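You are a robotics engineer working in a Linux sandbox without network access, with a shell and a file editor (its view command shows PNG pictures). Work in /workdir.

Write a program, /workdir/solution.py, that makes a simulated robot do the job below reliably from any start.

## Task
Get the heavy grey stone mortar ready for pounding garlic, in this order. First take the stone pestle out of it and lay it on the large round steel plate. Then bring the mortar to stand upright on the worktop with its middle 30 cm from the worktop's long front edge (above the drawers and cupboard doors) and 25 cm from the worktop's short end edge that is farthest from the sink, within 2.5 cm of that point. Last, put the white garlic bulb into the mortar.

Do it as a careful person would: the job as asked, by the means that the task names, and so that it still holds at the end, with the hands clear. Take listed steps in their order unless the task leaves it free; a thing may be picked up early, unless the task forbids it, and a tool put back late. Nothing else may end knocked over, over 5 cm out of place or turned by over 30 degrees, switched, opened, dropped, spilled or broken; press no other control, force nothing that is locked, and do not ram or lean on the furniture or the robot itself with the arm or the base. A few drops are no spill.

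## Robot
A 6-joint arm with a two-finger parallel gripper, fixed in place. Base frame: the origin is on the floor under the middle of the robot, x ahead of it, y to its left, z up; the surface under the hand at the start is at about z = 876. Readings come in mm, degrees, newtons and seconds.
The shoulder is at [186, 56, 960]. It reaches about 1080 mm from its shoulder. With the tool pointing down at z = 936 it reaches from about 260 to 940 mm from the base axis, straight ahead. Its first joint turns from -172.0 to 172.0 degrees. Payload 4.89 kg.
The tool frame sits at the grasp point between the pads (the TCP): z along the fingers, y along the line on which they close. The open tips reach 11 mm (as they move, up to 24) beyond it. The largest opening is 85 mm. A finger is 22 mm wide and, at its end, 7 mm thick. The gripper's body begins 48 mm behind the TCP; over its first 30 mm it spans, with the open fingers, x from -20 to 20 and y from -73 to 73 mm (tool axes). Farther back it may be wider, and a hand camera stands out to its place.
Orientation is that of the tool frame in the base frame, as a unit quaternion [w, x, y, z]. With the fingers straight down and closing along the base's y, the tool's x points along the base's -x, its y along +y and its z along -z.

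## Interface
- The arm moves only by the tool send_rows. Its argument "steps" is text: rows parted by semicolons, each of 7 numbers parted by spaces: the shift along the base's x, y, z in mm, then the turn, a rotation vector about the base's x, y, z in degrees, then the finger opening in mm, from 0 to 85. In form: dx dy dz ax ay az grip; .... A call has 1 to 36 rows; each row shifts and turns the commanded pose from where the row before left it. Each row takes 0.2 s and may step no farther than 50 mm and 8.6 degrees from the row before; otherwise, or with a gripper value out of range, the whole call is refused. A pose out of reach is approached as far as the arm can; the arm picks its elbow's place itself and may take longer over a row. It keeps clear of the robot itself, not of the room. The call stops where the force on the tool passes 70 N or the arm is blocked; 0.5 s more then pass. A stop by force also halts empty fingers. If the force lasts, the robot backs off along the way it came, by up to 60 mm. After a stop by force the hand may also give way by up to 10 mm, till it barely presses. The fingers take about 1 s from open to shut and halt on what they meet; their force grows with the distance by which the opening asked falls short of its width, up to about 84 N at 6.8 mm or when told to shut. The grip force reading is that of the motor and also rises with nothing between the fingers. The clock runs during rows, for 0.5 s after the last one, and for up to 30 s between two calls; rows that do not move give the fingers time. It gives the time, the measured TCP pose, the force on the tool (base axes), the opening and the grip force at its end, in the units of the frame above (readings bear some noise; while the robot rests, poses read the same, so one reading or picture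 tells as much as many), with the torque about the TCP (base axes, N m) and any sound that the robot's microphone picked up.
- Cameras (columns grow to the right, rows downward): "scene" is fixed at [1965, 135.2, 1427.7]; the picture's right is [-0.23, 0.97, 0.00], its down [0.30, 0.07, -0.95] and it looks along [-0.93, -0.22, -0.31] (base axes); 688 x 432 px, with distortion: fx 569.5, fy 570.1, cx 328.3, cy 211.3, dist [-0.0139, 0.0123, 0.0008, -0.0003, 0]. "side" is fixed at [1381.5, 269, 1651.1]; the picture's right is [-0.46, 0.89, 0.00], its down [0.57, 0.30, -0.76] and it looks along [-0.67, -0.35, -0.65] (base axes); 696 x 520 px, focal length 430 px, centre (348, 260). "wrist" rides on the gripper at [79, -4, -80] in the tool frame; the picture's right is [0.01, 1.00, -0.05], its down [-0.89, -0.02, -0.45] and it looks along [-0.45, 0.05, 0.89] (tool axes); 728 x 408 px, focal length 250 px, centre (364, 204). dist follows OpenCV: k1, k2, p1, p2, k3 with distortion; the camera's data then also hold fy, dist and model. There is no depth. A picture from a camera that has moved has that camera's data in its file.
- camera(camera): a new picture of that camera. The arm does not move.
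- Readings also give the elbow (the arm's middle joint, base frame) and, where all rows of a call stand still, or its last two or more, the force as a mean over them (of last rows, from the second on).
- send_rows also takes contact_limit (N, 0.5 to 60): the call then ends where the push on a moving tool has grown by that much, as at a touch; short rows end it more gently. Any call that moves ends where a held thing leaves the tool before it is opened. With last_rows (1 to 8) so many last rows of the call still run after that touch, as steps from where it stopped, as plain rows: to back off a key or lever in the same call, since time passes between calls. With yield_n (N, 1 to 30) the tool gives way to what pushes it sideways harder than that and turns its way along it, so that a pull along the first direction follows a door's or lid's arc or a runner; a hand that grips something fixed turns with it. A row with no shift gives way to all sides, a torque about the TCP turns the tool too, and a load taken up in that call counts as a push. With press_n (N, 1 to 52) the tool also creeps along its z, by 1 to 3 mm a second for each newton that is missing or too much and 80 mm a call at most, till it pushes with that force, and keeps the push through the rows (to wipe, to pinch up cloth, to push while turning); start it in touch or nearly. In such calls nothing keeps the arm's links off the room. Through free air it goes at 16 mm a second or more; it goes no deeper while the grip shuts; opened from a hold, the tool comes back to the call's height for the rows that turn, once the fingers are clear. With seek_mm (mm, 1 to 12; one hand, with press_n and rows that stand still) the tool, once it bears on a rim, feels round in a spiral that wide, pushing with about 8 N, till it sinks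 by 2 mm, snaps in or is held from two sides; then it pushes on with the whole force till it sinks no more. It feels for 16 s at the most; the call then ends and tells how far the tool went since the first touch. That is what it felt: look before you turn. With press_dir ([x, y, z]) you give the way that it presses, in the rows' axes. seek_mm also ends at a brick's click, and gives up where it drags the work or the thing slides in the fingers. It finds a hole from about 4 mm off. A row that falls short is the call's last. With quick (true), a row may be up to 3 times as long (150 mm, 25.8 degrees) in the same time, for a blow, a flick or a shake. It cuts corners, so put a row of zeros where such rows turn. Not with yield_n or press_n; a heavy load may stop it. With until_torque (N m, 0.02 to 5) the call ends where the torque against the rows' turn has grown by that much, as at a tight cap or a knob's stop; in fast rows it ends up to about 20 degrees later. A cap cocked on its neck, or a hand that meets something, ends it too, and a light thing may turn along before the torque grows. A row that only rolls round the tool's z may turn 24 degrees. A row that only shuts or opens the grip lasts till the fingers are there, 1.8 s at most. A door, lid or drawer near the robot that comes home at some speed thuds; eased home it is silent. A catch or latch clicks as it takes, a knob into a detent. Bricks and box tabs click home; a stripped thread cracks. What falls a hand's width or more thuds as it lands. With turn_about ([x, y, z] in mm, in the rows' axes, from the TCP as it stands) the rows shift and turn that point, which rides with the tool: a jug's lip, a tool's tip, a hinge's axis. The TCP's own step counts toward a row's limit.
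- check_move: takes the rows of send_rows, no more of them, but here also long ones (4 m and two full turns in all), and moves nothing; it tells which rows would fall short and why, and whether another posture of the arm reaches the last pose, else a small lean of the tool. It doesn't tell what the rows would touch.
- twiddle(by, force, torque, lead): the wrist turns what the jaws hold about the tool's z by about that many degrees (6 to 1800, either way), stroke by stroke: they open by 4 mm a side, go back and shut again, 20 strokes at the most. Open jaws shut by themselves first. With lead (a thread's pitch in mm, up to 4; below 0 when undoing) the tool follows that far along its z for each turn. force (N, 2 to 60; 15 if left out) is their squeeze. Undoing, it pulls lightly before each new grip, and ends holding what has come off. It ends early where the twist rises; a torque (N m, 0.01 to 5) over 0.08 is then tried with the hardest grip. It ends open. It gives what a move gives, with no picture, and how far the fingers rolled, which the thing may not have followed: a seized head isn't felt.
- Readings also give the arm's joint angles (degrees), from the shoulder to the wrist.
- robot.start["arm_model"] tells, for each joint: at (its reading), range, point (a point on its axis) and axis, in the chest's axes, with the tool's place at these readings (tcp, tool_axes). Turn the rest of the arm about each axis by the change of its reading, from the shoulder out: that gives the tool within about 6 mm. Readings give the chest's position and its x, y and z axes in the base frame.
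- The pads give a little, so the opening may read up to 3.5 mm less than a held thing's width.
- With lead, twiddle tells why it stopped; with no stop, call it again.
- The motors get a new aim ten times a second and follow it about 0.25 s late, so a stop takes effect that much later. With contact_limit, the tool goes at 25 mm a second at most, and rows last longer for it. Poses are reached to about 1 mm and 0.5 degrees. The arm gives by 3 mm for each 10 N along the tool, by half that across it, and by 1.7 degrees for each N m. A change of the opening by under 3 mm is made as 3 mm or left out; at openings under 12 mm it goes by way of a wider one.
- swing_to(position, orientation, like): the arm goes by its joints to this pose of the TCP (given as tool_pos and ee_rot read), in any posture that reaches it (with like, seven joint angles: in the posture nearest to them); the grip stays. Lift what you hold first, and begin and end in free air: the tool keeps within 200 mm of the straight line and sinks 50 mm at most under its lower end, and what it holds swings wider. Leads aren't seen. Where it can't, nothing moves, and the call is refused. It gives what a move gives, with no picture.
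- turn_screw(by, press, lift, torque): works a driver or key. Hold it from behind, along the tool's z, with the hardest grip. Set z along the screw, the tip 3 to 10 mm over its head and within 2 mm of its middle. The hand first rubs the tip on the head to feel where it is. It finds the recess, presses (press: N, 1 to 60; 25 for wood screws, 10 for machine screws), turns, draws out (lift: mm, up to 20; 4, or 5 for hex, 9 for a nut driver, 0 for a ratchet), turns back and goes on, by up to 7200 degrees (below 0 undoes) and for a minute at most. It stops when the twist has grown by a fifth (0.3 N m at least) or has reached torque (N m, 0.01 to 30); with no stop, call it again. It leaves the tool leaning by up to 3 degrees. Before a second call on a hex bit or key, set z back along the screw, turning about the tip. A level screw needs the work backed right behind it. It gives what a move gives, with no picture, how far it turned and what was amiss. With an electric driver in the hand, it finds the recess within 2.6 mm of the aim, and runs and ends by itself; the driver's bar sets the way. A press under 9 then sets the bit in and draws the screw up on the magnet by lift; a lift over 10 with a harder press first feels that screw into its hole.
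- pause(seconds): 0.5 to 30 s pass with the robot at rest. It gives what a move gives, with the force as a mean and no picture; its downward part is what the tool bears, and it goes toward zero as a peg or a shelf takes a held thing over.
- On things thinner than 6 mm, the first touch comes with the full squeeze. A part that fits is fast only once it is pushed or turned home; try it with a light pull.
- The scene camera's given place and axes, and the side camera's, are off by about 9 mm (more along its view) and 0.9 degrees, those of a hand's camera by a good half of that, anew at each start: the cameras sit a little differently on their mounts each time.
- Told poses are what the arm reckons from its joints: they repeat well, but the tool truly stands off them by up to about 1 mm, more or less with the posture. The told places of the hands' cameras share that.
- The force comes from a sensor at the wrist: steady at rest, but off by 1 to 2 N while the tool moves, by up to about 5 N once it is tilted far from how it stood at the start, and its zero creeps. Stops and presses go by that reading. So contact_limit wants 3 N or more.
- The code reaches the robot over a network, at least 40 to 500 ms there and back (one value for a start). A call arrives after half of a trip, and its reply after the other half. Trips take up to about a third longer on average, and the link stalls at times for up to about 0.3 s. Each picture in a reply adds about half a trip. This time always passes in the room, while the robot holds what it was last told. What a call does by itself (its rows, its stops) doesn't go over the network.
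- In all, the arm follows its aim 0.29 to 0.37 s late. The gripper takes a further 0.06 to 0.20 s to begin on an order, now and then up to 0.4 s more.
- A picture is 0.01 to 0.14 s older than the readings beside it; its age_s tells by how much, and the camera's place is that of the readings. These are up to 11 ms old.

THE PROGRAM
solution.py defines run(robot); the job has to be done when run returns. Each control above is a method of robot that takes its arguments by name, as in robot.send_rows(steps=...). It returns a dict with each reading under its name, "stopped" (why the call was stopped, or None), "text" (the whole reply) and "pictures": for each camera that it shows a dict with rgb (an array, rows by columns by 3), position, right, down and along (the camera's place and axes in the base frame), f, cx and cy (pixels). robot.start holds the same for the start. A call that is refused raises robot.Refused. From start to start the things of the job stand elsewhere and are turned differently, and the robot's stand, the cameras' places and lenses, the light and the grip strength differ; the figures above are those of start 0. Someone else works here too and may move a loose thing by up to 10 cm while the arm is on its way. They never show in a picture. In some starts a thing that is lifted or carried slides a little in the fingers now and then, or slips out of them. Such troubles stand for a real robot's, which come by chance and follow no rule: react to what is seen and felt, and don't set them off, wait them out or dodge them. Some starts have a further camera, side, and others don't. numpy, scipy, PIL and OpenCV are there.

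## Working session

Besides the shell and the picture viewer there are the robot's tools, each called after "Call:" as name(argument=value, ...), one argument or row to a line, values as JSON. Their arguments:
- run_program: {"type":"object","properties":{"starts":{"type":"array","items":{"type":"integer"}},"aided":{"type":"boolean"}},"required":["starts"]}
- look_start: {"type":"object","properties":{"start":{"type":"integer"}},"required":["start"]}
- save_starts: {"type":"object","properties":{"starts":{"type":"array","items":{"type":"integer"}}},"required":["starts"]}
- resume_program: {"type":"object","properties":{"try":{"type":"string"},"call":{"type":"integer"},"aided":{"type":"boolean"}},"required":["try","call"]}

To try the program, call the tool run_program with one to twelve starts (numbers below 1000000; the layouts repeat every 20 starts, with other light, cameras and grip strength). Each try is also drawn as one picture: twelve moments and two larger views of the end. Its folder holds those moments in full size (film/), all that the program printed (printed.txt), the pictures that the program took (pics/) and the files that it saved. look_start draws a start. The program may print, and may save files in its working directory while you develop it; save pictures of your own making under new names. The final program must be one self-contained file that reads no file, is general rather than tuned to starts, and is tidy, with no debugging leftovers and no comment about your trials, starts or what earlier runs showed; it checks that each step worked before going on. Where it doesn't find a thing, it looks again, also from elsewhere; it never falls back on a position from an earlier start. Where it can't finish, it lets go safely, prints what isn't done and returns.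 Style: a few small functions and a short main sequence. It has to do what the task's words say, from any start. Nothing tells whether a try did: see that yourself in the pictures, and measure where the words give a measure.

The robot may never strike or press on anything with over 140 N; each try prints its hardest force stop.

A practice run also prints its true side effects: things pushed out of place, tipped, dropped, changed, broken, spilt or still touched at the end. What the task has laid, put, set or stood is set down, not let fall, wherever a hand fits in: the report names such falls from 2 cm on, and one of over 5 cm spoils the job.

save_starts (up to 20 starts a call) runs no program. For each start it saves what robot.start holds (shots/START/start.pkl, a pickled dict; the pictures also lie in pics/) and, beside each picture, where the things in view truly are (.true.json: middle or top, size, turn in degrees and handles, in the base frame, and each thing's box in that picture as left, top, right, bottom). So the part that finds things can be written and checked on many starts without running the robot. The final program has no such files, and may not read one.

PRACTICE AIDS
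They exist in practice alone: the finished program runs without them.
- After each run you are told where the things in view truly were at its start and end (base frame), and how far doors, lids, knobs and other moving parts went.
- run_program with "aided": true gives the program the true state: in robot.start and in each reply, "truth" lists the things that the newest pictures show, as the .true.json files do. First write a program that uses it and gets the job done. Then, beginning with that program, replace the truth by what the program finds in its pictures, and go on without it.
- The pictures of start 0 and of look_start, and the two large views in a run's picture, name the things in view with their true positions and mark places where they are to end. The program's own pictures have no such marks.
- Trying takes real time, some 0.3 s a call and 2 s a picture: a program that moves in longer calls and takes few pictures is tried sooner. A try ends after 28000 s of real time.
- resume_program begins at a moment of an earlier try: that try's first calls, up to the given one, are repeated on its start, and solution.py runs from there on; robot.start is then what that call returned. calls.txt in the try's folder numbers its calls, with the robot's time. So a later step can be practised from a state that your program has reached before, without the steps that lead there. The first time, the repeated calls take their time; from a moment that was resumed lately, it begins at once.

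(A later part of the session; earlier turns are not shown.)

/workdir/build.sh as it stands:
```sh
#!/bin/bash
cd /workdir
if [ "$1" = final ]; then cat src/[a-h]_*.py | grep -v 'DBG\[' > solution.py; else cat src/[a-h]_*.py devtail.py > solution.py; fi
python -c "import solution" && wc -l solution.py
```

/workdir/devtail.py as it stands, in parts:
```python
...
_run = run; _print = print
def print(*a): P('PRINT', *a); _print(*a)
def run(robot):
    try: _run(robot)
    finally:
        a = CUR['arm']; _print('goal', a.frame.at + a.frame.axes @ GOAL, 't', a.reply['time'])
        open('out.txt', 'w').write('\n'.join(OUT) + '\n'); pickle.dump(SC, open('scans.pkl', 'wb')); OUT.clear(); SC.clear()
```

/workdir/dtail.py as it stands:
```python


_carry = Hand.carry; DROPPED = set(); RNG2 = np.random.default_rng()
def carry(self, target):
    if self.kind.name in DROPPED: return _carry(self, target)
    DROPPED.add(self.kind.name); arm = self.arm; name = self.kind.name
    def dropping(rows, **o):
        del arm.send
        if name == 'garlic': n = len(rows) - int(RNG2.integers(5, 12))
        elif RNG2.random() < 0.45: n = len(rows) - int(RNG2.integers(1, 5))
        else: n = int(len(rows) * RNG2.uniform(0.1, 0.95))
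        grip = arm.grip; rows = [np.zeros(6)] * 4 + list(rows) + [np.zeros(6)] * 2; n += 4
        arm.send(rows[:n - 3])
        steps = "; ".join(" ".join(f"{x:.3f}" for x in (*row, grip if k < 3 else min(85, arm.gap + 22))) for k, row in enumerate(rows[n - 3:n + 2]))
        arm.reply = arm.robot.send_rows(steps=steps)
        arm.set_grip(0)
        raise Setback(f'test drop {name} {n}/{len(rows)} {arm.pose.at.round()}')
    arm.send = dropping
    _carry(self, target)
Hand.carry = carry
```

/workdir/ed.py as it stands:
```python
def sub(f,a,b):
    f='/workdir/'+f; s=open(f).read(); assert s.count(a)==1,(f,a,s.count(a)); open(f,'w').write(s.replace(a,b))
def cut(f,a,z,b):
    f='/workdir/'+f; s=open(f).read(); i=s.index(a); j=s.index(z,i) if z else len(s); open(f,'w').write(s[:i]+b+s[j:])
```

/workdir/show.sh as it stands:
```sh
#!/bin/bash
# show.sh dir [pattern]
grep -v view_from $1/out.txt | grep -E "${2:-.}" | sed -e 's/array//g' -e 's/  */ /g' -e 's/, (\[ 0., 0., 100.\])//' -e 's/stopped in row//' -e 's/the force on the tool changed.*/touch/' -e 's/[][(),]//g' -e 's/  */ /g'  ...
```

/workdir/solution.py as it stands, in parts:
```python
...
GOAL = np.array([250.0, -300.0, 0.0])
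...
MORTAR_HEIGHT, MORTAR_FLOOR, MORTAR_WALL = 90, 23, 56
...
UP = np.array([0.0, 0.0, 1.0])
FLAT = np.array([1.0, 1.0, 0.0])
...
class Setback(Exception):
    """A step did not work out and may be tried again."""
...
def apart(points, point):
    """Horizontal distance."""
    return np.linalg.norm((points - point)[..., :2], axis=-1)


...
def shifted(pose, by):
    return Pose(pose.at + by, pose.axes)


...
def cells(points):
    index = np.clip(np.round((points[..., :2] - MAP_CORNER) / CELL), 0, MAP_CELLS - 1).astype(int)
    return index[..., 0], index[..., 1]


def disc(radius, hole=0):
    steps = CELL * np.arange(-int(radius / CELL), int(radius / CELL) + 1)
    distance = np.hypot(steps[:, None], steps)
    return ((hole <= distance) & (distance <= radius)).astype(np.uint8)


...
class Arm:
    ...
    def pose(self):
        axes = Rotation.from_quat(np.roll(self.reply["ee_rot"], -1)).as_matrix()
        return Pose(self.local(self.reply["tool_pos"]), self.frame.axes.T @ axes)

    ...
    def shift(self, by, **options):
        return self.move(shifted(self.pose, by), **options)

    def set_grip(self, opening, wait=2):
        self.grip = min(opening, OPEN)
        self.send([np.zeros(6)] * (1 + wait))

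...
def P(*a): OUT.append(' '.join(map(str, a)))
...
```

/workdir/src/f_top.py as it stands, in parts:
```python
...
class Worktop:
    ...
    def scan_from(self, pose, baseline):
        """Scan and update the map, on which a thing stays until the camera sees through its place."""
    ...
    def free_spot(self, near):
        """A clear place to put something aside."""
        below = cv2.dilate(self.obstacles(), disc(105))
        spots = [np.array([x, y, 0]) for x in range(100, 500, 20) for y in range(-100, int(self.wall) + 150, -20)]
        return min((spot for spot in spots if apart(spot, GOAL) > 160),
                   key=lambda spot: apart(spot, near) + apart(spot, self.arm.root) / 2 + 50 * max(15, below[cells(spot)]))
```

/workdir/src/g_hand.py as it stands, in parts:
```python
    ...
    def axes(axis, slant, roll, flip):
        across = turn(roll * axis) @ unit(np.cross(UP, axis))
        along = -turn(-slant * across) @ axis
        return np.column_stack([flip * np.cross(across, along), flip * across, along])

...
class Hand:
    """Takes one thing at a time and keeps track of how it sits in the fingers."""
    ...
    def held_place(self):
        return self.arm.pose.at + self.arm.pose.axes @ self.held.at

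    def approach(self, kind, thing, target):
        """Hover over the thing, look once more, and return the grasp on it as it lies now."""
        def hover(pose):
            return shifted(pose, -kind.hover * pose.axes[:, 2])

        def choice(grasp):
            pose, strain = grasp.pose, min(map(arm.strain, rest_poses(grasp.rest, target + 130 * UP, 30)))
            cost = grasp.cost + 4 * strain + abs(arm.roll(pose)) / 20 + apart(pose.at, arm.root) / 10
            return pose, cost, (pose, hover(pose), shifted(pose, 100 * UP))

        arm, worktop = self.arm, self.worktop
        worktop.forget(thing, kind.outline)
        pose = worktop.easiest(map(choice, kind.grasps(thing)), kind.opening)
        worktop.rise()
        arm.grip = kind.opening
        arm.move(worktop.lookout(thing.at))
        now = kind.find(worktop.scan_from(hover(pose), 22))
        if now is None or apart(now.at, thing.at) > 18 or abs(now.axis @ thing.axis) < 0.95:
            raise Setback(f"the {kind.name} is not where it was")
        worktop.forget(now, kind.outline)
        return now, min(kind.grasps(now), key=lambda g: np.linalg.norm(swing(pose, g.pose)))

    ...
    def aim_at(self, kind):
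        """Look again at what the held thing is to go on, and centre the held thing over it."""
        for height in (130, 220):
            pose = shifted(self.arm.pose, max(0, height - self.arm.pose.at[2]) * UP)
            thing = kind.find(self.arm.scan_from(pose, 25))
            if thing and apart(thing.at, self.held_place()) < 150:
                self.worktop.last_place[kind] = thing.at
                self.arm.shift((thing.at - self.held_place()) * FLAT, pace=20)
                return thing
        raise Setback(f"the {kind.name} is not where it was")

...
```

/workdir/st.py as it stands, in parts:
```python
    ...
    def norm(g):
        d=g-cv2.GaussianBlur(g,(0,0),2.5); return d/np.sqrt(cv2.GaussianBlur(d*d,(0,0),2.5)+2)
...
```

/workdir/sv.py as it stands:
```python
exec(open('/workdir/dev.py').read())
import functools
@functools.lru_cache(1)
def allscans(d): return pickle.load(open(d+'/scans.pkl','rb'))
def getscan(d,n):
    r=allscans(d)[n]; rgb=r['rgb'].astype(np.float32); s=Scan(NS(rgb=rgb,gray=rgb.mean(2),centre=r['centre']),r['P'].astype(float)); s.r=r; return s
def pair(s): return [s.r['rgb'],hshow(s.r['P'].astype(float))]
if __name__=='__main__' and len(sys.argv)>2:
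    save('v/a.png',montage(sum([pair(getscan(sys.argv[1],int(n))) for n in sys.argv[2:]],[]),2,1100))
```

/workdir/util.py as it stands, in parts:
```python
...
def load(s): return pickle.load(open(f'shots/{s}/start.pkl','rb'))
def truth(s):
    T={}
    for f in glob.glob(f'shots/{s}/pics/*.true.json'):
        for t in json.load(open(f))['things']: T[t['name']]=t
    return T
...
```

```bash
cd /workdir && ./show.sh runs/024_start9 | grep -B3 -A10 "test drop mortar" | cut -c1-130
```

```text
ROUTE 59. 11. 62. 70. 70. 104. 117. 117. 99. 9. 6. 5.
 dropping t 351.2 n 47 194. -363.8 109.9 lean 11 J6 77.5 str 387 F -1.2 -0.8 -14.2 gap 19.8 30.4 
 set_grip t 354.5 n 3 196.4 -324.9 105.9 lean 10 J6 79.9 str 379 F -0.4 0.2 2.0 gap 14.1 30.9 
PRINT Setback: test drop mortar 50/55 196. -325. 106.
ROUTE 6. 6. 6. 6.
 carry t 358.4 n 15 116.7 -402.9 105.8 lean 10 J6 81.6 str 344 F -0.7 1.5 0.4 gap 14.1 30.9 
 set_down t 359.7 n 21 117. -403.4 105.7 lean 10 J6 81.6 str 343 F -0.2 0.4 1.3 gap 14.1 30.5 4: touch
 set_grip t 361.5 n 3 117. -403.4 105.7 lean 10 J6 81.6 str 343 F -0.4 0.9 0.8 gap 37.8 0.1 
 back_off t 363.4 n 6 116.7 -403.2 180.8 lean 10 J6 81.6 str 398 F -1.2 0.7 -0.2 gap 38.1 0.1 
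STEP stand_mortar
 rise t 367.0 n 14 94.1 -393.5 339.8 lean 0 J6 -22.5 str 558 F -1.0 0.2 -0.2 gap 85.1 0.1 
FIND mortar scan 21 163.3 -442.3 0. score 1396.0
 approach t 379.1 n 1 143.7 -426.9 339.4 lean 0 J6 -8.8 str 589 F -1.0 0.9 0.6 gap 58.2 0.1 
FIND mortar scan 22 162.8 -442. 0. score 910.0
```

```bash
cd /workdir && python - <<'EOF'
from ed import sub
sub('dtail.py',"""        arm.set_grip(0)
""","""        P('inject', arm.reply['stopped'])
        if name != 'mortar': arm.set_grip(0)
""")
EOF
./build.sh; cat dtail.py >> solution.py; mkdir -p keep; cp runs/024_start7/scans.pkl keep/tipped7.pkl; rm -f runs/024_*/scans.pkl; rm -rf runs/024_*/pics
```

```text
943 solution.py
```

Call:
run_program(
  starts=[0,3,7,14,16,10],
  aided=true,
)

```text
start 0: the program ran to its end; ended at 384 s after 276 calls; force stops 0; side effects: mortar pestle1 was dropped, not set down; pestle was let fall 8 cm into its place; picture: runs/025_start0/film.png
truly, at the start (base frame, mm): pestle middle [338.0, -670.0, 970.0], turned -108.0 degrees; steel plate middle [915.0, 4.0, 888.0], turned 56.0 degrees; mortar middle [329.0, -702.0, 921.0], turned -142.0 degrees; worktop right of the hob top [558.0, -436.0, 876.0], turned 177.0 degrees; garlic bulb middle [295.0, -230.0, 902.0], turned -130.0 degrees; dial middle [404.0, -460.0, 924.0], turned to 0.0 degrees (shut 0.0, open 355.0); kitchen timer middle [404.0, -460.0, 894.0], turned -167.0 degrees; steel tumbler middle [602.0, -449.0, 925.0], turned 168.0 degrees; lid middle [615.0, -646.0, 1144.0], turned 134.0 degrees; teaspoon middle [629.0, -231.0, 883.0], turned -79.0 degrees
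truly, at the end (base frame, mm): pestle middle [915.0, 5.0, 898.0], turned -66.0 degrees; steel plate middle [915.0, 4.0, 888.0], turned 56.0 degrees; mortar middle [495.0, -125.0, 921.0], turned -100.0 degrees; worktop right of the hob top [558.0, -436.0, 876.0], turned 177.0 degrees; garlic bulb middle [497.0, -124.0, 926.0], turned -107.0 degrees; steel cup of turmeric middle [818.0, -196.0, 895.0], turned 155.0 degrees
truly, parts that move: dial turns from 0 (shut) to 355 (open) degrees: 0 at the start, 0 to 0 on the way, 0 at the end; top drawer slides from 0 (shut) to 475 (open) mm: 0 at the start, 0 to 0 on the way, 0 at the end; front right burner knob turns from 0 (shut) to 180 (open) degrees: 0 at the start, 0 to 0 on the way, 0 at the end; second drawer slides from 0 (shut) to 475 (open) mm: 0 at the start, 0 to 0 on the way, 0 at the end; third drawer slides from 0 (shut) to 475 (open) mm: 0 at the start, 0 to 0 on the way, 0 at the end; back right burner knob turns from 0 (shut) to 180 (open) degrees: 0 at the start, 0 to 0 on the way, 0 at the end; yellow gas lever turns from 0 (shut) to 90 (open) degrees: 0 at the start, 0 to 0 on the way, 0 at the end
Setback: test drop pestle 62/65 [ 645. -109.  119.]
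Setback: the mortar is not where it was
Setback: test drop mortar 20/47 [  27. -613.   81.]
Setback: test drop garlic 16/25 [ 230. -381.  153.]
Done.
goal [ 494.3 -123.6  880. ] t 383.9

start 3: the program ran to its end; ended at 520 s after 347 calls; force stops 0; side effects: mortar pestle1 was dropped, not set down; pestle was let fall 10 cm into its place; picture: runs/025_start3/film.png
truly, at the start (base frame, mm): pestle middle [843.0, -494.0, 962.0], turned -72.0 degrees; steel plate middle [893.0, 422.0, 880.0], turned -35.0 degrees; mortar middle [853.0, -526.0, 913.0], turned -98.0 degrees; worktop right of the hob top [879.0, -195.0, 868.0], turned -138.0 degrees; garlic bulb middle [723.0, -245.0, 894.0], turned -69.0 degrees
truly, at the end (base frame, mm): pestle middle [899.0, 420.0, 891.0], turned -100.0 degrees; steel plate middle [895.0, 422.0, 880.0], turned -34.0 degrees; mortar middle [611.0, -17.0, 913.0], turned -99.0 degrees; worktop right of the hob top [879.0, -195.0, 868.0], turned -138.0 degrees; garlic bulb middle [612.0, -21.0, 918.0], turned -129.0 degrees; steel cup of turmeric middle [888.0, 129.0, 887.0], turned -133.0 degrees
truly, parts that move: dial turns from 0 (shut) to 355 (open) degrees: 0 at the start, 0 to 0 on the way, 0 at the end; yellow gas lever turns from 0 (shut) to 90 (open) degrees: 0 at the start, 0 to 0 on the way, 0 at the end; front right burner knob turns from 0 (shut) to 180 (open) degrees: 0 at the start, 0 to 0 on the way, 0 at the end; back right burner knob turns from 0 (shut) to 180 (open) degrees: 0 at the start, 0 to 0 on the way, 0 at the end; top drawer slides from 0 (shut) to 475 (open) mm: 0 at the start, 0 to 0 on the way, 0 at the end; middle burner knob turns from 0 (shut) to 180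 (open) degrees: 0 at the start, 0 to 0 on the way, 0 at the end
Setback: test drop pestle 64/68 [ 731. -123.  118.]
Setback: the plate is not where it was
Setback: test drop mortar 32/41 [ 178. -278.   83.]
Setback: the mortar is not where it was
Setback: test drop garlic 13/22 [ 230. -380.  159.]
Done.
goal [612.3 -15.7 868.3] t 519.8

start 7: the program ran to its end; ended at 532 s after 323 calls; force stops 0; side effects: none; picture: runs/025_start7/film.png
truly, at the start (base frame, mm): pestle middle [331.0, -706.0, 958.0], turned -137.0 degrees; steel plate middle [756.0, -39.0, 876.0], turned -14.0 degrees; mortar middle [298.0, -714.0, 910.0], turned -175.0 degrees; worktop right of the hob top [541.0, -454.0, 865.0], turned 174.0 degrees; garlic bulb middle [416.0, -291.0, 891.0], turned 14.0 degrees
truly, at the end (base frame, mm): pestle middle [759.0, -36.0, 884.0], turned -128.0 degrees; steel plate middle [756.0, -39.0, 876.0], turned -14.0 degrees; mortar middle [491.0, -142.0, 910.0], turned -152.0 degrees; worktop right of the hob top [541.0, -454.0, 865.0], turned 174.0 degrees; garlic bulb middle [490.0, -140.0, 915.0], turned 20.0 degrees; steel cup of turmeric middle [731.0, -250.0, 883.0], turned 173.0 degrees; teaspoon middle [599.0, -252.0, 872.0], turned -92.0 degrees
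truly, parts that move: dial turns from 0 (shut) to 355 (open) degrees: 0 at the start, 0 to 0 on the way, 0 at the end
Setback: test drop pestle 41/58 [ 328. -235.  121.]
Setback: stopped in row 6: the held thing left the tool; the commanded pose is now the measured one
Setback: test drop mortar 34/43 [ 157. -355.   75.]
Setback: the mortar is not where it was
Setback: test drop garlic 7/18 [ 220. -425.  157.]
Done.
goal [ 491.3 -139.3  865.7] t 531.1

start 14: the program ran to its end; ended at 358 s after 261 calls; force stops 0; side effects: none; picture: runs/025_start14/film.png
truly, at the start (base frame, mm): pestle middle [378.0, -607.0, 964.0], turned -132.0 degrees; steel plate middle [976.0, 29.0, 883.0], turned 84.0 degrees; mortar middle [358.0, -632.0, 917.0], turned -135.0 degrees; worktop right of the hob top [585.0, -456.0, 872.0], turned 176.0 degrees; garlic bulb middle [317.0, -156.0, 897.0], turned -76.0 degrees
truly, at the end (base frame, mm): pestle middle [973.0, 28.0, 890.0], turned -135.0 degrees; steel plate middle [976.0, 29.0, 883.0], turned 84.0 degrees; mortar middle [526.0, -142.0, 917.0], turned -116.0 degrees; garlic bulb middle [526.0, -141.0, 921.0], turned -18.0 degrees; steel cup of turmeric middle [771.0, -256.0, 890.0], turned 129.0 degrees; wooden spatula middle [932.0, -264.0, 881.0], turned -93.0 degrees
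truly, parts that move: dial turns from 0 (shut) to 355 (open) degrees: 0 at the start, 0 to 0 on the way, 0 at the end; top drawer slides from 0 (shut) to 475 (open) mm: 0 at the start, 0 to 0 on the way, 0 at the end; second drawer slides from 0 (shut) to 475 (open) mm: 0 at the start, 0 to 0 on the way, 0 at the end; oven temperature dial turns from 0 (shut) to 260 (open) degrees: 0 at the start, 0 to 0 on the way, 0 at the end; front right burner knob turns from 0 (shut) to 180 (open) degrees: 0 at the start, 0 to 0 on the way, 0 at the end; back right burner knob turns from 0 (shut) to 180 (open) degrees: 0 at the start, 0 to 0 on the way, 0 at the end; yellow gas lever turns from 0 (shut) to 90 (open) degrees: 0 at the start, 0 to 0 on the way, 0 at the end
Setback: test drop pestle 33/63 [ 304. -280.  125.]
Setback: test drop mortar 33/38 [ 190. -290.   76.]
Setback: test drop garlic 10/20 [ 151. -325.  158.]
Done.
goal [ 527.5 -141.3  873.2] t 357.6

start 16: the program ran to its end; ended at 396 s after 282 calls; force stops 0; side effects: none; picture: runs/025_start16/film.png
truly, at the start (base frame, mm): pestle middle [472.0, -548.0, 961.0], turned -103.0 degrees; steel plate middle [782.0, 171.0, 881.0], turned -65.0 degrees; mortar middle [454.0, -574.0, 914.0], turned -157.0 degrees; worktop right of the hob top [636.0, -361.0, 869.0], turned -174.0 degrees; garlic bulb middle [337.0, -374.0, 895.0], turned 38.0 degrees; dial middle [517.0, -387.0, 917.0], turned to 0.0 degrees (shut 0.0, open 355.0); kitchen timer middle [517.0, -387.0, 887.0], turned 136.0 degrees; steel tumbler middle [609.0, -331.0, 918.0], turned -126.0 degrees
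truly, at the end (base frame, mm): pestle middle [781.0, 165.0, 892.0], turned -52.0 degrees; steel plate middle [782.0, 171.0, 881.0], turned -65.0 degrees; mortar middle [525.0, -63.0, 914.0], turned -164.0 degrees; worktop right of the hob top [636.0, -361.0, 869.0], turned -174.0 degrees; garlic bulb middle [531.0, -58.0, 909.0], turned 160.0 degrees; steel cup of turmeric middle [837.0, -128.0, 888.0], turned -134.0 degrees
truly, parts that move: dial turns from 0 (shut) to 355 (open) degrees: 0 at the start, 0 to 0 on the way, 0 at the end; top drawer slides from 0 (shut) to 475 (open) mm: 0 at the start, 0 to 0 on the way, 0 at the end
Setback: test drop pestle 27/63 [ 247. -381.  135.]
Setback: test drop mortar 28/37 [ 183. -350.   74.]
Setback: test drop garlic 21/30 [ 230. -380.  165.]
Done.
goal [525.9 -62.  871.5] t 395.4

start 10: the program ran to its end; ended at 389 s after 275 calls; force stops 0; side effects: none; picture: runs/025_start10/film.png
truly, at the start (base frame, mm): pestle middle [486.0, -563.0, 960.0], turned -138.0 degrees; steel plate middle [768.0, 220.0, 879.0], turned 64.0 degrees; mortar middle [469.0, -592.0, 912.0], turned -157.0 degrees; worktop right of the hob top [640.0, -302.0, 867.0], turned -174.0 degrees; garlic bulb middle [479.0, -211.0, 893.0], turned -134.0 degrees; lid middle [689.0, -500.0, 1135.0], turned -165.0 degrees; dial middle [587.0, -364.0, 915.0], turned to 0.0 degrees (shut 0.0, open 355.0)
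truly, at the end (base frame, mm): pestle middle [762.0, 224.0, 886.0], turned -54.0 degrees; steel plate middle [762.0, 227.0, 879.0], turned 68.0 degrees; mortar middle [529.0, -3.0, 912.0], turned -108.0 degrees; worktop right of the hob top [640.0, -302.0, 867.0], turned -174.0 degrees; garlic bulb middle [531.0, -4.0, 917.0], turned -159.0 degrees; steel cup of turmeric middle [792.0, -77.0, 885.0], turned 148.0 degrees; teaspoon middle [710.0, -51.0, 874.0], turned -101.0 degrees
truly, parts that move: dial turns from 0 (shut) to 355 (open) degrees: 0 at the start, 0 to 0 on the way, 0 at the end; top drawer slides from 0 (shut) to 475 (open) mm: 0 at the start, 0 to 0 on the way, 0 at the end; second drawer slides from 0 (shut) to 475 (open) mm: 0 at the start, 0 to 0 on the way, 0 at the end; front right burner knob turns from 0 (shut) to 180 (open) degrees: 0 at the start, 0 to 0 on the way, 0 at the end; oven temperature dial turns from 0 (shut) to 260 (open) degrees: 0 at the start, 0 to 0 on the way, 0 at the end; third drawer slides from 0 (shut) to 475 (open) mm: 0 at the start, 0 to 0 on the way, 0 at the end; yellow gas lever turns from 0 (shut) to 90 (open) degrees: 0 at the start, 0 to 0 on the way, 0 at the end
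Setback: test drop pestle 55/67 [ 572. -168.  143.]
Setback: test drop mortar 15/42 [  91. -627.   77.]
Setback: test drop garlic 13/21 [ 235. -360.  166.]
Done.
goal [530.1  -1.4 868.1] t 389.0
```

```bash
cd /workdir && for s in 0 3 7; do echo S$s; ./show.sh runs/025_start$s 'FIND|PRINT' | grep -B3 -A2 "not where" | cut -c1-80; done; echo; for s in 0 3 7 14 16 10; do echo S$s $(./show.sh runs/025_start$s 'FIND garlic|test drop garlic' | sed -e 's/FIND garlic scan //' -e 's/PRINT.*/DROP/' -e 's/score//' | tr '\n' ';'); done; ./show.sh runs/025_start10 'swing|set_down|FIND plate|aim' | cut -c1-110 | head -12
```

```text
S0
FIND pestle scan 8 659.1 -149.9 19.5 -54.7 83.7 -0.7 score 411.0
FIND mortar scan 10 114.7 -885.1 0. score 1477.0
FIND mortar scan 11 None score 281.0
PRINT Setback: the mortar is not where it was
FIND mortar scan 13 206.9 -865.3 0. score 1549.0
FIND mortar scan 14 207.5 -865.8 0. score 1545.0
S3
FIND pestle scan 8 732.8 -153.3 20.6 -44.3 89.6 -2.7 score 551.0
FIND plate scan 9 None score 34.0
FIND plate scan 10 None score 19.0
PRINT Setback: the plate is not where it was
FIND plate scan 11 750.1 -160.3 0. score 95.0
FIND pestle scan 12 179.2 -106. 17.3 16.9 98.5 -2.4 score 562.0
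--
PRINT Setback: test drop mortar 32/41 178. -278. 83.
FIND mortar scan 20 167. -343.1 0. score 1665.0
FIND mortar scan 21 197.7 -431.2 0. score 621.0
PRINT Setback: the mortar is not where it was
FIND mortar scan 23 196.8 -429.4 0. score 1513.0
FIND mortar scan 24 197.1 -430.1 0. score 1609.0
S7
PRINT Setback: test drop mortar 34/43 157. -355. 75.
FIND mortar scan 19 200.8 -364.6 0. score 1652.0
FIND mortar scan 20 260.5 -377.6 0. score 511.0
PRINT Setback: the mortar is not where it was
FIND mortar scan 22 260.1 -377.3 0. score 1539.0
FIND mortar scan 23 260.5 -377.4 0. score 1681.0

S0 20 54.7 -418.9 -2. 242.0;21 55. -415.4 -2. 185.0;22 55.5 -416.1 -2. 281.0;DROP;24 227. -402.6 -2. 181.0;25 228.3 -407.1 -2. 286.0;
S3 27 None 0;28 None 76.0;29 178.5 -545.3 -2. 162.0;30 180.8 -543.3 -2. 188.0;31 179.3 -544.4 -2. 276.0;DROP;33 209.8 -426.2 -2. 191.0;34 210.6 -426.4 -2. 265.0;
S7 26 188.6 -459.5 -2. 252.0;27 189.2 -458.9 -2. 246.0;28 189.3 -458.7 -2. 309.0;DROP;30 210.7 -446.8 -2. 261.0;31 211. -446.7 -2. 322.0;
S14 18 38.2 -325.6 5. 182.0;19 38.3 -328.3 5. 171.0;20 40.7 -327.5 -2. 254.0;DROP;22 130.1 -328.1 5. 180.0;23 134.6 -330.1 -2. 269.0;
S16 18 27. -590.2 5. 176.0;19 29.8 -591.8 -2. 172.0;20 30.8 -592.8 -2. 307.0;DROP;22 None 101.0;23 None 41.0;24 311. -389.1 5. 140.0;25 312.8 -390.1 5. 180.0;26 315. -393.7 5. 208.0;
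S10 20 177. -498.7 5. 182.0;21 177.6 -502. -2. 201.0;22 177.6 -502.7 -2. 268.0;DROP;24 223. -407.6 -2. 201.0;25 222.7 -408.9 -2. 290.0;
FIND plate scan 0 503.7 -101.9 0. score 35.0
FIND plate scan 1 504.2 -104.6 0. score 98.0
FIND plate scan 7 501. -99.4 0. score 94.0
FIND plate scan 11 503.2 -101. 0. score 52.0
 aim_at t 160.6 n 1 501.2 -96.8 135.2 lean 20 J6 54.3 str 716 F -0.9 0.1 -3.1 gap 27.3 24.7 
 swing_down t 161.6 n 1 505.6 -105.3 129.8 lean 17 J6 54.9 str 712 F -0.8 0.0 -2.2 gap 27.3 25.2 
 swing_down t 168.2 n 29 501.3 -96.8 39.8 lean 19 J6 54.7 str 683 F -0.6 -0.2 -2.9 gap 27.3 25.2 
 set_down t 169.9 n 9 501.1 -96.3 30.6 lean 19 J6 54.7 str 680 F -0.8 -0.4 -2.1 gap 27.3 24.5 5: touch
 set_down t 171.0 n 6 501.2 -96.3 30.2 lean 19 J6 54.8 str 680 F -0.9 -0.4 -1.8 gap 27.3 24.3 2: touch
FIND plate scan 12 501.5 -98.2 0. score 94.0
 set_down t 259.5 n 12 207.1 -336.7 60.4 lean 11 J6 14.6 str 348 F -0.1 -0.3 -11.3 gap 19.7 25.0 8: touch
 set_down t 260.9 n 8 206.8 -336.5 60.4 lean 11 J6 14.6 str 348 F -0.1 -0.2 -10.5 gap 19.7 24.7 4: touch
```

```bash
cd /workdir && python sv.py runs/025_start3 9 10; for d in runs/02[45]_* runs/020_*; do grep -B4 -E "^ +aim_at" $d/out.txt | grep "FIND plate" | sed 's/.*score//' | tr '\n' ' '; done
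```

```text
 68.0  71.0  65.0  73.0  43.0  69.0  43.0  69.0  52.0  42.0  68.0  36.0  54.0  54.0  48.0  55.0  49.0  49.0  61.0  51.0  48.0  45.0  41.0  51.0  48.0 
```

View /workdir/v/a.png

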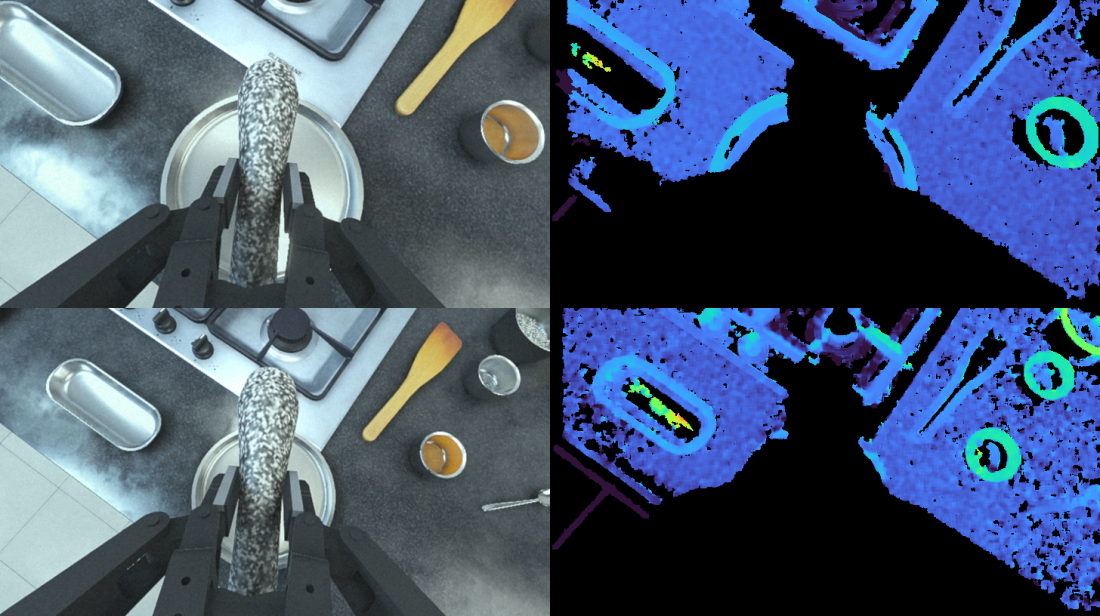

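```bash
cd /workdir && python - <<'EOF'
from ed import sub, cut
cut('src/g_hand.py','        for height in (130, 220):','        raise Setback(f"the {kind.name} is not where it was")\n\n    def swing','''        arm, last_place = self.arm, self.worktop.last_place
        for step_back in (0, 60, 60):
            thing = kind.find(arm.scan_from(shifted(arm.pose, step_back * (UP / 2 - arm.pose.axes[:, 0] * FLAT)), 25))
            if thing and apart(thing.at, last_place[kind]) < 130:
                last_place[kind] = thing.at
                arm.shift((thing.at - self.held_place()) * FLAT, pace=20)
                return thing
''')
cut('src/f_top.py','        spots = [np.array([x, y, 0]) for x in range(100, 500, 20)',None,'''        spots = [np.array([x, y, 0]) for x in range(120, 500, 20) for y in range(-120, int(self.wall) + 150, -20)]
        return min((spot for spot in spots if apart(spot, GOAL) > 160 and 400 < apart(spot, self.arm.root) < 720),
                   key=lambda spot: apart(spot, near) + 50 * max(15, below[cells(spot)]))
''')
sub('src/f_top.py','disc(105))','disc(90))')
sub('devtail.py','''    try: _run(robot)
''','''    try:
        t0 = robot.camera(camera='scene').get('truth') if 'truth' in robot.start else None
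        _run(robot)
        if t0: pickle.dump((t0, robot.camera(camera='scene')['truth']), open('truth.pkl', 'wb'))
''')
EOF
cat > gtail.py <<'EOF'


_aim = Hand.aim_at; _set = Hand.set_down; ST = dict(aims=0, back=False)
def aim_at(self, kind):
    if kind.name == 'mortar':
        ST['aims'] += 1
        if ST['aims'] == 1: GOAL[:] = (215, -270, 0)
    return _aim(self, kind)
def set_down(self, h):
    _set(self, h)
    if h == MORTAR_FLOOR: GOAL[:] = (250, -300, 0)
Hand.aim_at = aim_at; Hand.set_down = set_down
EOF
./build.sh; cat gtail.py >> solution.py; python - <<'EOF'
import json,glob
f=sorted(glob.glob('/workdir/shots/0/pics/*scene*.true.json'))[0]; d=json.load(open(f)); print(str(d)[:500])
EOF
```

```text
946 solution.py
{'time_s': 0.0, 'things': [{'name': 'pestle', 'centre': [338.0, -670.0, 970.0], 'size': [151.0, 39.0, 39.0], 'yaw': -108.0, 'tilt': 60, 'foot_top_z': [895.0, 1045.0], 'handles': [[344.0, -653.0, 994.0]], 'box': [208, 158, 224, 179]}, {'name': 'steel plate', 'centre': [915.0, 4.0, 888.0], 'size': [224.0, 218.0, 23.0], 'yaw': 56.0, 'tilt': 0, 'foot_top_z': [876.0, 899.0], 'box': [339, 278, 451, 335]}, {'name': 'mortar', 'centre': [329.0, -702.0, 921.0], 'size': [130.0, 127.0, 90.0], 'yaw': -142.0,
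```

Call:
run_program(
  starts=[8,9,19,17],
  aided=true,
)

```text
start 8: the program ran to its end; ended at 479 s after 270 calls; force stops 0; side effects: none; picture: runs/026_start8/film.png
truly, at the start (base frame, mm): pestle middle [448.0, -582.0, 959.0], turned -124.0 degrees; steel plate middle [820.0, 98.0, 877.0], turned -168.0 degrees; mortar middle [429.0, -610.0, 911.0], turned -150.0 degrees; worktop right of the hob top [683.0, -358.0, 866.0], turned -177.0 degrees; garlic bulb middle [395.0, -421.0, 891.0], turned 138.0 degrees; dial middle [482.0, -405.0, 913.0], turned to 0.0 degrees (shut 0.0, open 355.0); steel tumbler middle [603.0, -336.0, 914.0], turned -145.0 degrees; kitchen timer middle [482.0, -405.0, 883.0], turned 147.0 degrees
truly, at the end (base frame, mm): pestle middle [819.0, 100.0, 888.0], turned -89.0 degrees; steel plate middle [820.0, 98.0, 877.0], turned -168.0 degrees; mortar middle [586.0, -52.0, 911.0], turned -131.0 degrees; worktop right of the hob top [683.0, -358.0, 866.0], turned -177.0 degrees; garlic bulb middle [597.0, -48.0, 915.0], turned 134.0 degrees; steel cup of turmeric middle [862.0, -88.0, 884.0], turned -141.0 degrees; teaspoon middle [725.0, -138.0, 873.0], turned -142.0 degrees
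truly, parts that move: dial turns from 0 (shut) to 355 (open) degrees: 0 at the start, 0 to 0 on the way, 0 at the end; yellow gas lever turns from 0 (shut) to 90 (open) degrees: 0 at the start, 0 to 0 on the way, 0 at the end
Setback: the mortar has left its spot
Done.
goal [587.8 -48.5 862.8] t 476.1

start 9: the program ran to its end; ended at 388 s after 272 calls; force stops 0; side effects: none; picture: runs/026_start9/film.png
truly, at the start (base frame, mm): pestle middle [372.0, -619.0, 962.0], turned -145.0 degrees; steel plate middle [950.0, 88.0, 882.0], turned -5.0 degrees; mortar middle [353.0, -646.0, 915.0], turned -156.0 degrees; worktop right of the hob top [622.0, -423.0, 870.0], turned 178.0 degrees; garlic bulb middle [335.0, -152.0, 896.0], turned -84.0 degrees; dial middle [438.0, -454.0, 918.0], turned to 0.0 degrees (shut 0.0, open 355.0); kitchen timer middle [438.0, -454.0, 887.0], turned -175.0 degrees
truly, at the end (base frame, mm): pestle middle [951.0, 91.0, 893.0], turned -64.0 degrees; steel plate middle [950.0, 88.0, 882.0], turned -5.0 degrees; mortar middle [552.0, -113.0, 915.0], turned -165.0 degrees; worktop right of the hob top [622.0, -423.0, 870.0], turned 178.0 degrees; garlic bulb middle [558.0, -110.0, 920.0], turned -78.0 degrees; steel cup of turmeric middle [809.0, -188.0, 888.0], turned 156.0 degrees
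truly, parts that move: dial turns from 0 (shut) to 355 (open) degrees: 0 at the start, 0 to 0 on the way, 0 at the end; front right burner knob turns from 0 (shut) to 180 (open) degrees: 0 at the start, 0 to 0 on the way, 0 at the end; yellow gas lever turns from 0 (shut) to 90 (open) degrees: 0 at the start, 0 to 0 on the way, 0 at the end
Setback: the mortar has left its spot
Done.
goal [ 553.3 -110.5  870.2] t 385.8

start 19: the program ran to its end; ended at 395 s after 275 calls; force stops 0; side effects: none; picture: runs/026_start19/film.png
truly, at the start (base frame, mm): pestle middle [471.0, -564.0, 967.0], turned -130.0 degrees; steel plate middle [821.0, 187.0, 885.0], turned 21.0 degrees; mortar middle [449.0, -591.0, 918.0], turned -156.0 degrees; worktop right of the hob top [663.0, -330.0, 873.0], turned -173.0 degrees; garlic bulb middle [423.0, -376.0, 899.0], turned 39.0 degrees
truly, at the end (base frame, mm): pestle middle [821.0, 189.0, 896.0], turned -85.0 degrees; steel plate middle [821.0, 187.0, 885.0], turned 21.0 degrees; mortar middle [545.0, -33.0, 918.0], turned -136.0 degrees; worktop right of the hob top [663.0, -330.0, 873.0], turned -173.0 degrees; garlic bulb middle [548.0, -28.0, 923.0], turned 79.0 degrees; steel cup of turmeric middle [827.0, -41.0, 892.0], turned -145.0 degrees
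truly, parts that move: dial turns from 0 (shut) to 355 (open) degrees: 0 at the start, 0 to 0 on the way, 0 at the end; top drawer slides from 0 (shut) to 475 (open) mm: 0 at the start, 0 to 0 on the way, 0 at the end; second drawer slides from 0 (shut) to 475 (open) mm: 0 at the start, 0 to 0 on the way, 0 at the end; yellow gas lever turns from 0 (shut) to 90 (open) degrees: 0 at the start, 0 to 0 on the way, 0 at the end
Setback: the mortar has left its spot
Done.
goal [545.4 -31.1 873.9] t 392.9

start 17: the program ran to its end; ended at 477 s after 346 calls; force stops 0; side effects: none; picture: runs/026_start17/film.png
truly, at the start (base frame, mm): pestle middle [420.0, -543.0, 971.0], turned -109.0 degrees; steel plate middle [813.0, 119.0, 888.0], turned -169.0 degrees; mortar middle [409.0, -576.0, 922.0], turned -135.0 degrees; worktop right of the hob top [608.0, -373.0, 877.0], turned -179.0 degrees; garlic bulb middle [507.0, -268.0, 903.0], turned 42.0 degrees; dial middle [444.0, -354.0, 925.0], turned to 0.0 degrees (shut 0.0, open 355.0); kitchen timer middle [444.0, -354.0, 894.0], turned 135.0 degrees; lid middle [666.0, -578.0, 1144.0], turned -144.0 degrees; steel tumbler middle [668.0, -386.0, 925.0], turned 148.0 degrees
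truly, at the end (base frame, mm): pestle middle [813.0, 118.0, 899.0], turned -22.0 degrees; steel plate middle [813.0, 119.0, 888.0], turned -169.0 degrees; mortar middle [525.0, -67.0, 922.0], turned -134.0 degrees; worktop right of the hob top [608.0, -373.0, 877.0], turned -179.0 degrees; garlic bulb middle [527.0, -59.0, 927.0], turned 54.0 degrees; steel cup of turmeric middle [833.0, -91.0, 895.0], turned -165.0 degrees; teaspoon middle [673.0, -137.0, 884.0], turned -111.0 degrees
truly, parts that move: dial turns from 0 (shut) to 355 (open) degrees: 0 at the start, 0 to 0 on the way, 0 at the end; yellow gas lever turns from 0 (shut) to 90 (open) degrees: 0 at the start, 0 to 0 on the way, 0 at the end
Setback: a pose was out of reach
Setback: the mortar has left its spot
Done.
goal [525.8 -64.1 877.1] t 475.0
```

```bash
cd /workdir && cat > knocks.py <<'EOF'
import pickle,sys,numpy as np
for d in sys.argv[1:]:
    a,b=pickle.load(open(d+'/truth.pkl','rb'))
    def things(t):
        if isinstance(t,dict): t=t.get('things') or sum((v['things'] if isinstance(v,dict) else v for v in t.values()),[])
        return {x['name']:x for x in t if 'centre' in x}
    a,b=things(a),things(b); out=[]
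    for n in a:
        if n in b and n not in('pestle','mortar','garlic bulb'):
            m=np.linalg.norm(np.subtract(a[n]['centre'],b[n]['centre'])); y=(a[n].get('yaw',0)-b[n].get('yaw',0)+180)%360-180
            if m>1.5 or abs(y)>2: out.append((n,round(m),y))
    print(d,len(a),'things; moved:',out)
EOF
python knocks.py runs/026_*; ./show.sh runs/026_start17 | grep -B8 -A3 "out of reach" | cut -c1-135; ./show.sh runs/026_start8 'ROUTE|carry|STEP|approach' | cut -c1-120 | sed -n 3,18p
```

```text
runs/026_start17 8 things; moved: []
runs/026_start19 4 things; moved: []
runs/026_start8 7 things; moved: []
runs/026_start9 6 things; moved: []
 reach_down t 89.0 n 11 143.5 -755.4 132.1 lean 28 J6 -105.2 str 491 F -1.1 -1.6 1.4 gap 60.5 0.0 
 set_grip t 91.1 n 4 143.5 -755.7 132. lean 27 J6 -105.2 str 493 F -0.8 -1.5 1.4 gap 26.8 25.1 
 bring t 92.4 n 3 143.9 -755.8 147.9 lean 28 J6 -105.2 str 501 F -0.5 -1.0 1.2 gap 27.2 8.2 
ROUTE 103. 80. 23. 39. 39. 34. 11. 17. 7. 9. 32. 28. 0.
 carry t 104.5 n 52 520.1 -79.6 117.3 lean 46 J6 -97.7 str 662 F -2.5 -1.8 -1.5 gap 27.2 25.1 
FIND plate scan 7 539.3 -120.9 0. score 51.0
 aim_at t 109.3 n 1 523.6 -79.8 117.4 lean 47 J6 -97.7 str 665 F -2.6 -1.3 -1.5 gap 27.2 25.0 
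 swing_down t 111.0 n 7 543.1 -131.1 123.5 lean 67 J6 -112.8 str 649 F -3.5 -1.7 -1.5 gap 27.2 25.0 
PRINT Setback: a pose was out of reach
ROUTE 24. 3. 32. 9. 18.
 carry t 115.2 n 17 298.1 -102.1 136.4 lean 47 J6 -106.5 str 442 F -2.1 -2.6 -1.4 gap 26.8 25.2 
 swing_down t 117.3 n 7 339.3 -175.8 124.7 lean 78 J6 -141.8 str 427 F -4.0 -2.3 -0.8 gap 26.8 25.1 
STEP find_wall
STEP lay_pestle
 approach t 84.3 n 2 68.8 -802.7 340. lean 0 J6 -15.7 str 741 F -0.2 -0.1 -0.1 gap 60.4 0.1 
ROUTE 108. 89. 24. 23. 53. 69. 25. 12. 18. 11. 36. 15. 0.
 carry t 114.5 n 52 489.8 -124.3 118.1 lean 37 J6 -80.2 str 725 F -0.6 -1.4 -4.0 gap 26.7 39.6 
STEP lay_pestle
STEP stand_mortar
 approach t 169.7 n 4 47.5 -794.5 340. lean 5 J6 3.6 str 706 F 0.2 -0.3 -0.2 gap 58.1 0.1 
ROUTE 0. 8. 7. 9. 28. 78. 34. 23. 7. 17. 13. 6.
 carry t 198.7 n 48 194. -295.2 74.1 lean 10 J6 68.4 str 368 F 0.4 0.1 -13.6 gap 20.1 40.0 
STEP stand_mortar
STEP put_garlic
 approach t 237.9 n 2 28.9 -640.2 340.5 lean 0 J6 -4.3 str 629 F -0.1 -0.1 -0.3 gap 84.8 0.1 
ROUTE 67. 39. 7. 5. 22. 102. 102.
 carry t 273.7 n 29 247.6 -300.7 165. lean 0 J6 -33.1 str 515 F -0.1 0.0 -1.0 gap 56.8 22.1 
ROUTE 102. 102. 22. 21.
```

```bash
cd /workdir && awk '$2>108 && $2<112' runs/026_start17/calls.txt; cat > solution.py <<'EOF'
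def run(robot):
    print(robot.start["text"][:900])
EOF
```

```text
80 109.3 s send_rows
81 111.0 s send_rows
```

Call:
resume_program(
  try="026_start17",
  call=81,
)

```text
start 17: the program ran to its end; ended at 111 s after 0 calls; force stops 0; side effects: mortar pestle1 is still touched; picture: runs/027_start17/film.png
truly, at the start (base frame, mm): pestle middle [420.0, -543.0, 971.0], turned -109.0 degrees; steel plate middle [813.0, 119.0, 888.0], turned -169.0 degrees; mortar middle [409.0, -576.0, 922.0], turned -135.0 degrees; worktop right of the hob top [608.0, -373.0, 877.0], turned -179.0 degrees; garlic bulb middle [507.0, -268.0, 903.0], turned 42.0 degrees; dial middle [444.0, -354.0, 925.0], turned to 0.0 degrees (shut 0.0, open 355.0); kitchen timer middle [444.0, -354.0, 894.0], turned 135.0 degrees; lid middle [666.0, -578.0, 1144.0], turned -144.0 degrees; steel tumbler middle [668.0, -386.0, 925.0], turned 148.0 degrees
truly, at the end (base frame, mm): pestle middle [844.0, 48.0, 991.0], turned -69.0 degrees; steel plate middle [813.0, 119.0, 888.0], turned -169.0 degrees; mortar middle [411.0, -574.0, 922.0], turned -136.0 degrees; worktop right of the hob top [608.0, -373.0, 877.0], turned -179.0 degrees; garlic bulb middle [507.0, -268.0, 903.0], turned 42.0 degrees; steel cup of turmeric middle [833.0, -91.0, 895.0], turned -165.0 degrees; teaspoon middle [673.0, -137.0, 884.0], turned -111.0 degrees; wooden spatula middle [940.0, -167.0, 886.0], turned -88.0 degrees; steel cup of salt middle [839.0, -266.0, 895.0], turned 169.0 degrees
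truly, parts that move: dial turns from 0 (shut) to 355 (open) degrees: 0 at the start, 0 to 0 on the way, 0 at the end; yellow gas lever turns from 0 (shut) to 90 (open) degrees: 0 at the start, 0 to 0 on the way, 0 at the end
time: 111.0
tool_pos: [816.9, 107.9, 1000.8]
ee_rot: [0.346, 0.717, -0.425, 0.431]
ft_force: [-3.5, -1.7, -1.5]
torque: [0.45, 0.02, 0.58]
finger_gap: 27.2
finger_force: 24.9
joint angles: [14.7, 44.5, 0.0, 74.8, 132.9, 156.4, -112.8]
elbow: [346.0, 82.0, 1263.0]
out of reach, approached as far as the arm can: row 5 (row 5: the arm would meet the robot's body; short by 6.0 mm and 2.0 degrees)
joints allow a turn about the tool's z of: [0.0, 0.0]
chest position: [-0.0, -0.0, 959.9]
chest axes: [[1.0, 0.0, -0.0001], [0.0, 1.0, 0.0], [0.0001, 0.0, 1.0]]
```

```bash
cd /workdir && ./build.sh final
```

```text
894 solution.py
```

```bash
cd /workdir && cat > solution.py <<'EOF'
def run(robot):
    for steps in ("0 0 30 0 0 0 0; 0 0 90 0 0 20 0", "0 0 30 0 0 0 0; 500 0 0 0 0 0 0", "20 -50 0 -45 -25 0 0"):
        r = robot.check_move(steps=steps)
        print({k: v for k, v in r.items() if k != "pictures"})
EOF
```

```text
(no output)
```

Call:
resume_program(
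  try="026_start17",
  call=80,
)

```text
start 17: the program ran to its end; ended at 110 s after 3 calls; force stops 0; side effects: mortar pestle1 is still touched; picture: runs/028_start17/film.png
truly, at the start (base frame, mm): pestle middle [420.0, -543.0, 971.0], turned -109.0 degrees; steel plate middle [813.0, 119.0, 888.0], turned -169.0 degrees; mortar middle [409.0, -576.0, 922.0], turned -135.0 degrees; worktop right of the hob top [608.0, -373.0, 877.0], turned -179.0 degrees; garlic bulb middle [507.0, -268.0, 903.0], turned 42.0 degrees; dial middle [444.0, -354.0, 925.0], turned to 0.0 degrees (shut 0.0, open 355.0); kitchen timer middle [444.0, -354.0, 894.0], turned 135.0 degrees; lid middle [666.0, -578.0, 1144.0], turned -144.0 degrees; steel tumbler middle [668.0, -386.0, 925.0], turned 148.0 degrees
truly, at the end (base frame, mm): pestle middle [820.0, 105.0, 963.0], turned -72.0 degrees; steel plate middle [813.0, 119.0, 888.0], turned -169.0 degrees; mortar middle [411.0, -574.0, 922.0], turned -136.0 degrees; worktop right of the hob top [608.0, -373.0, 877.0], turned -179.0 degrees; garlic bulb middle [507.0, -268.0, 903.0], turned 42.0 degrees; steel cup of turmeric middle [833.0, -91.0, 895.0], turned -165.0 degrees; teaspoon middle [673.0, -137.0, 884.0], turned -111.0 degrees; wooden spatula middle [940.0, -167.0, 886.0], turned -88.0 degrees; steel cup of salt middle [839.0, -266.0, 895.0], turned 169.0 degrees
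truly, parts that move: dial turns from 0 (shut) to 355 (open) degrees: 0 at the start, 0 to 0 on the way, 0 at the end; yellow gas lever turns from 0 (shut) to 90 (open) degrees: 0 at the start, 0 to 0 on the way, 0 at the end
{'stopped': None, 'text': 'every row is in reach', 'every row is in reach': ''}
{'stopped': None, 'text': 'would fall short: row 2 (row 2: joint 3 at its end (1 is at the shoulder); short by 338.0 mm and 0.0 degrees; no clear posture reaches the last pose from here)', 'would fall short': 'row 2 (row 2: joint 3 at its end (1 is at the shoulder); short by 338.0 mm and 0.0 degrees; no clear posture reaches the last pose from here)'}
{'stopped': None, 'text': "would fall short: row 1 (row 1: the arm would meet the robot's body; short by 33.0 mm and 31.0 degrees; no clear posture reaches the last pose from here; it does with the tool turned by [-2.0, 1.0, 15.0] degrees about the base axes)", 'would fall short': "row 1 (row 1: the arm would meet the robot's body; short by 33.0 mm and 31.0 degrees; no clear posture reaches the last pose from here; it does with the tool turned by [-2.0, 1.0, 15.0] degrees about the base axes)"}
```

```bash
cd /workdir && ./build.sh final
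```

```text
894 solution.py
```

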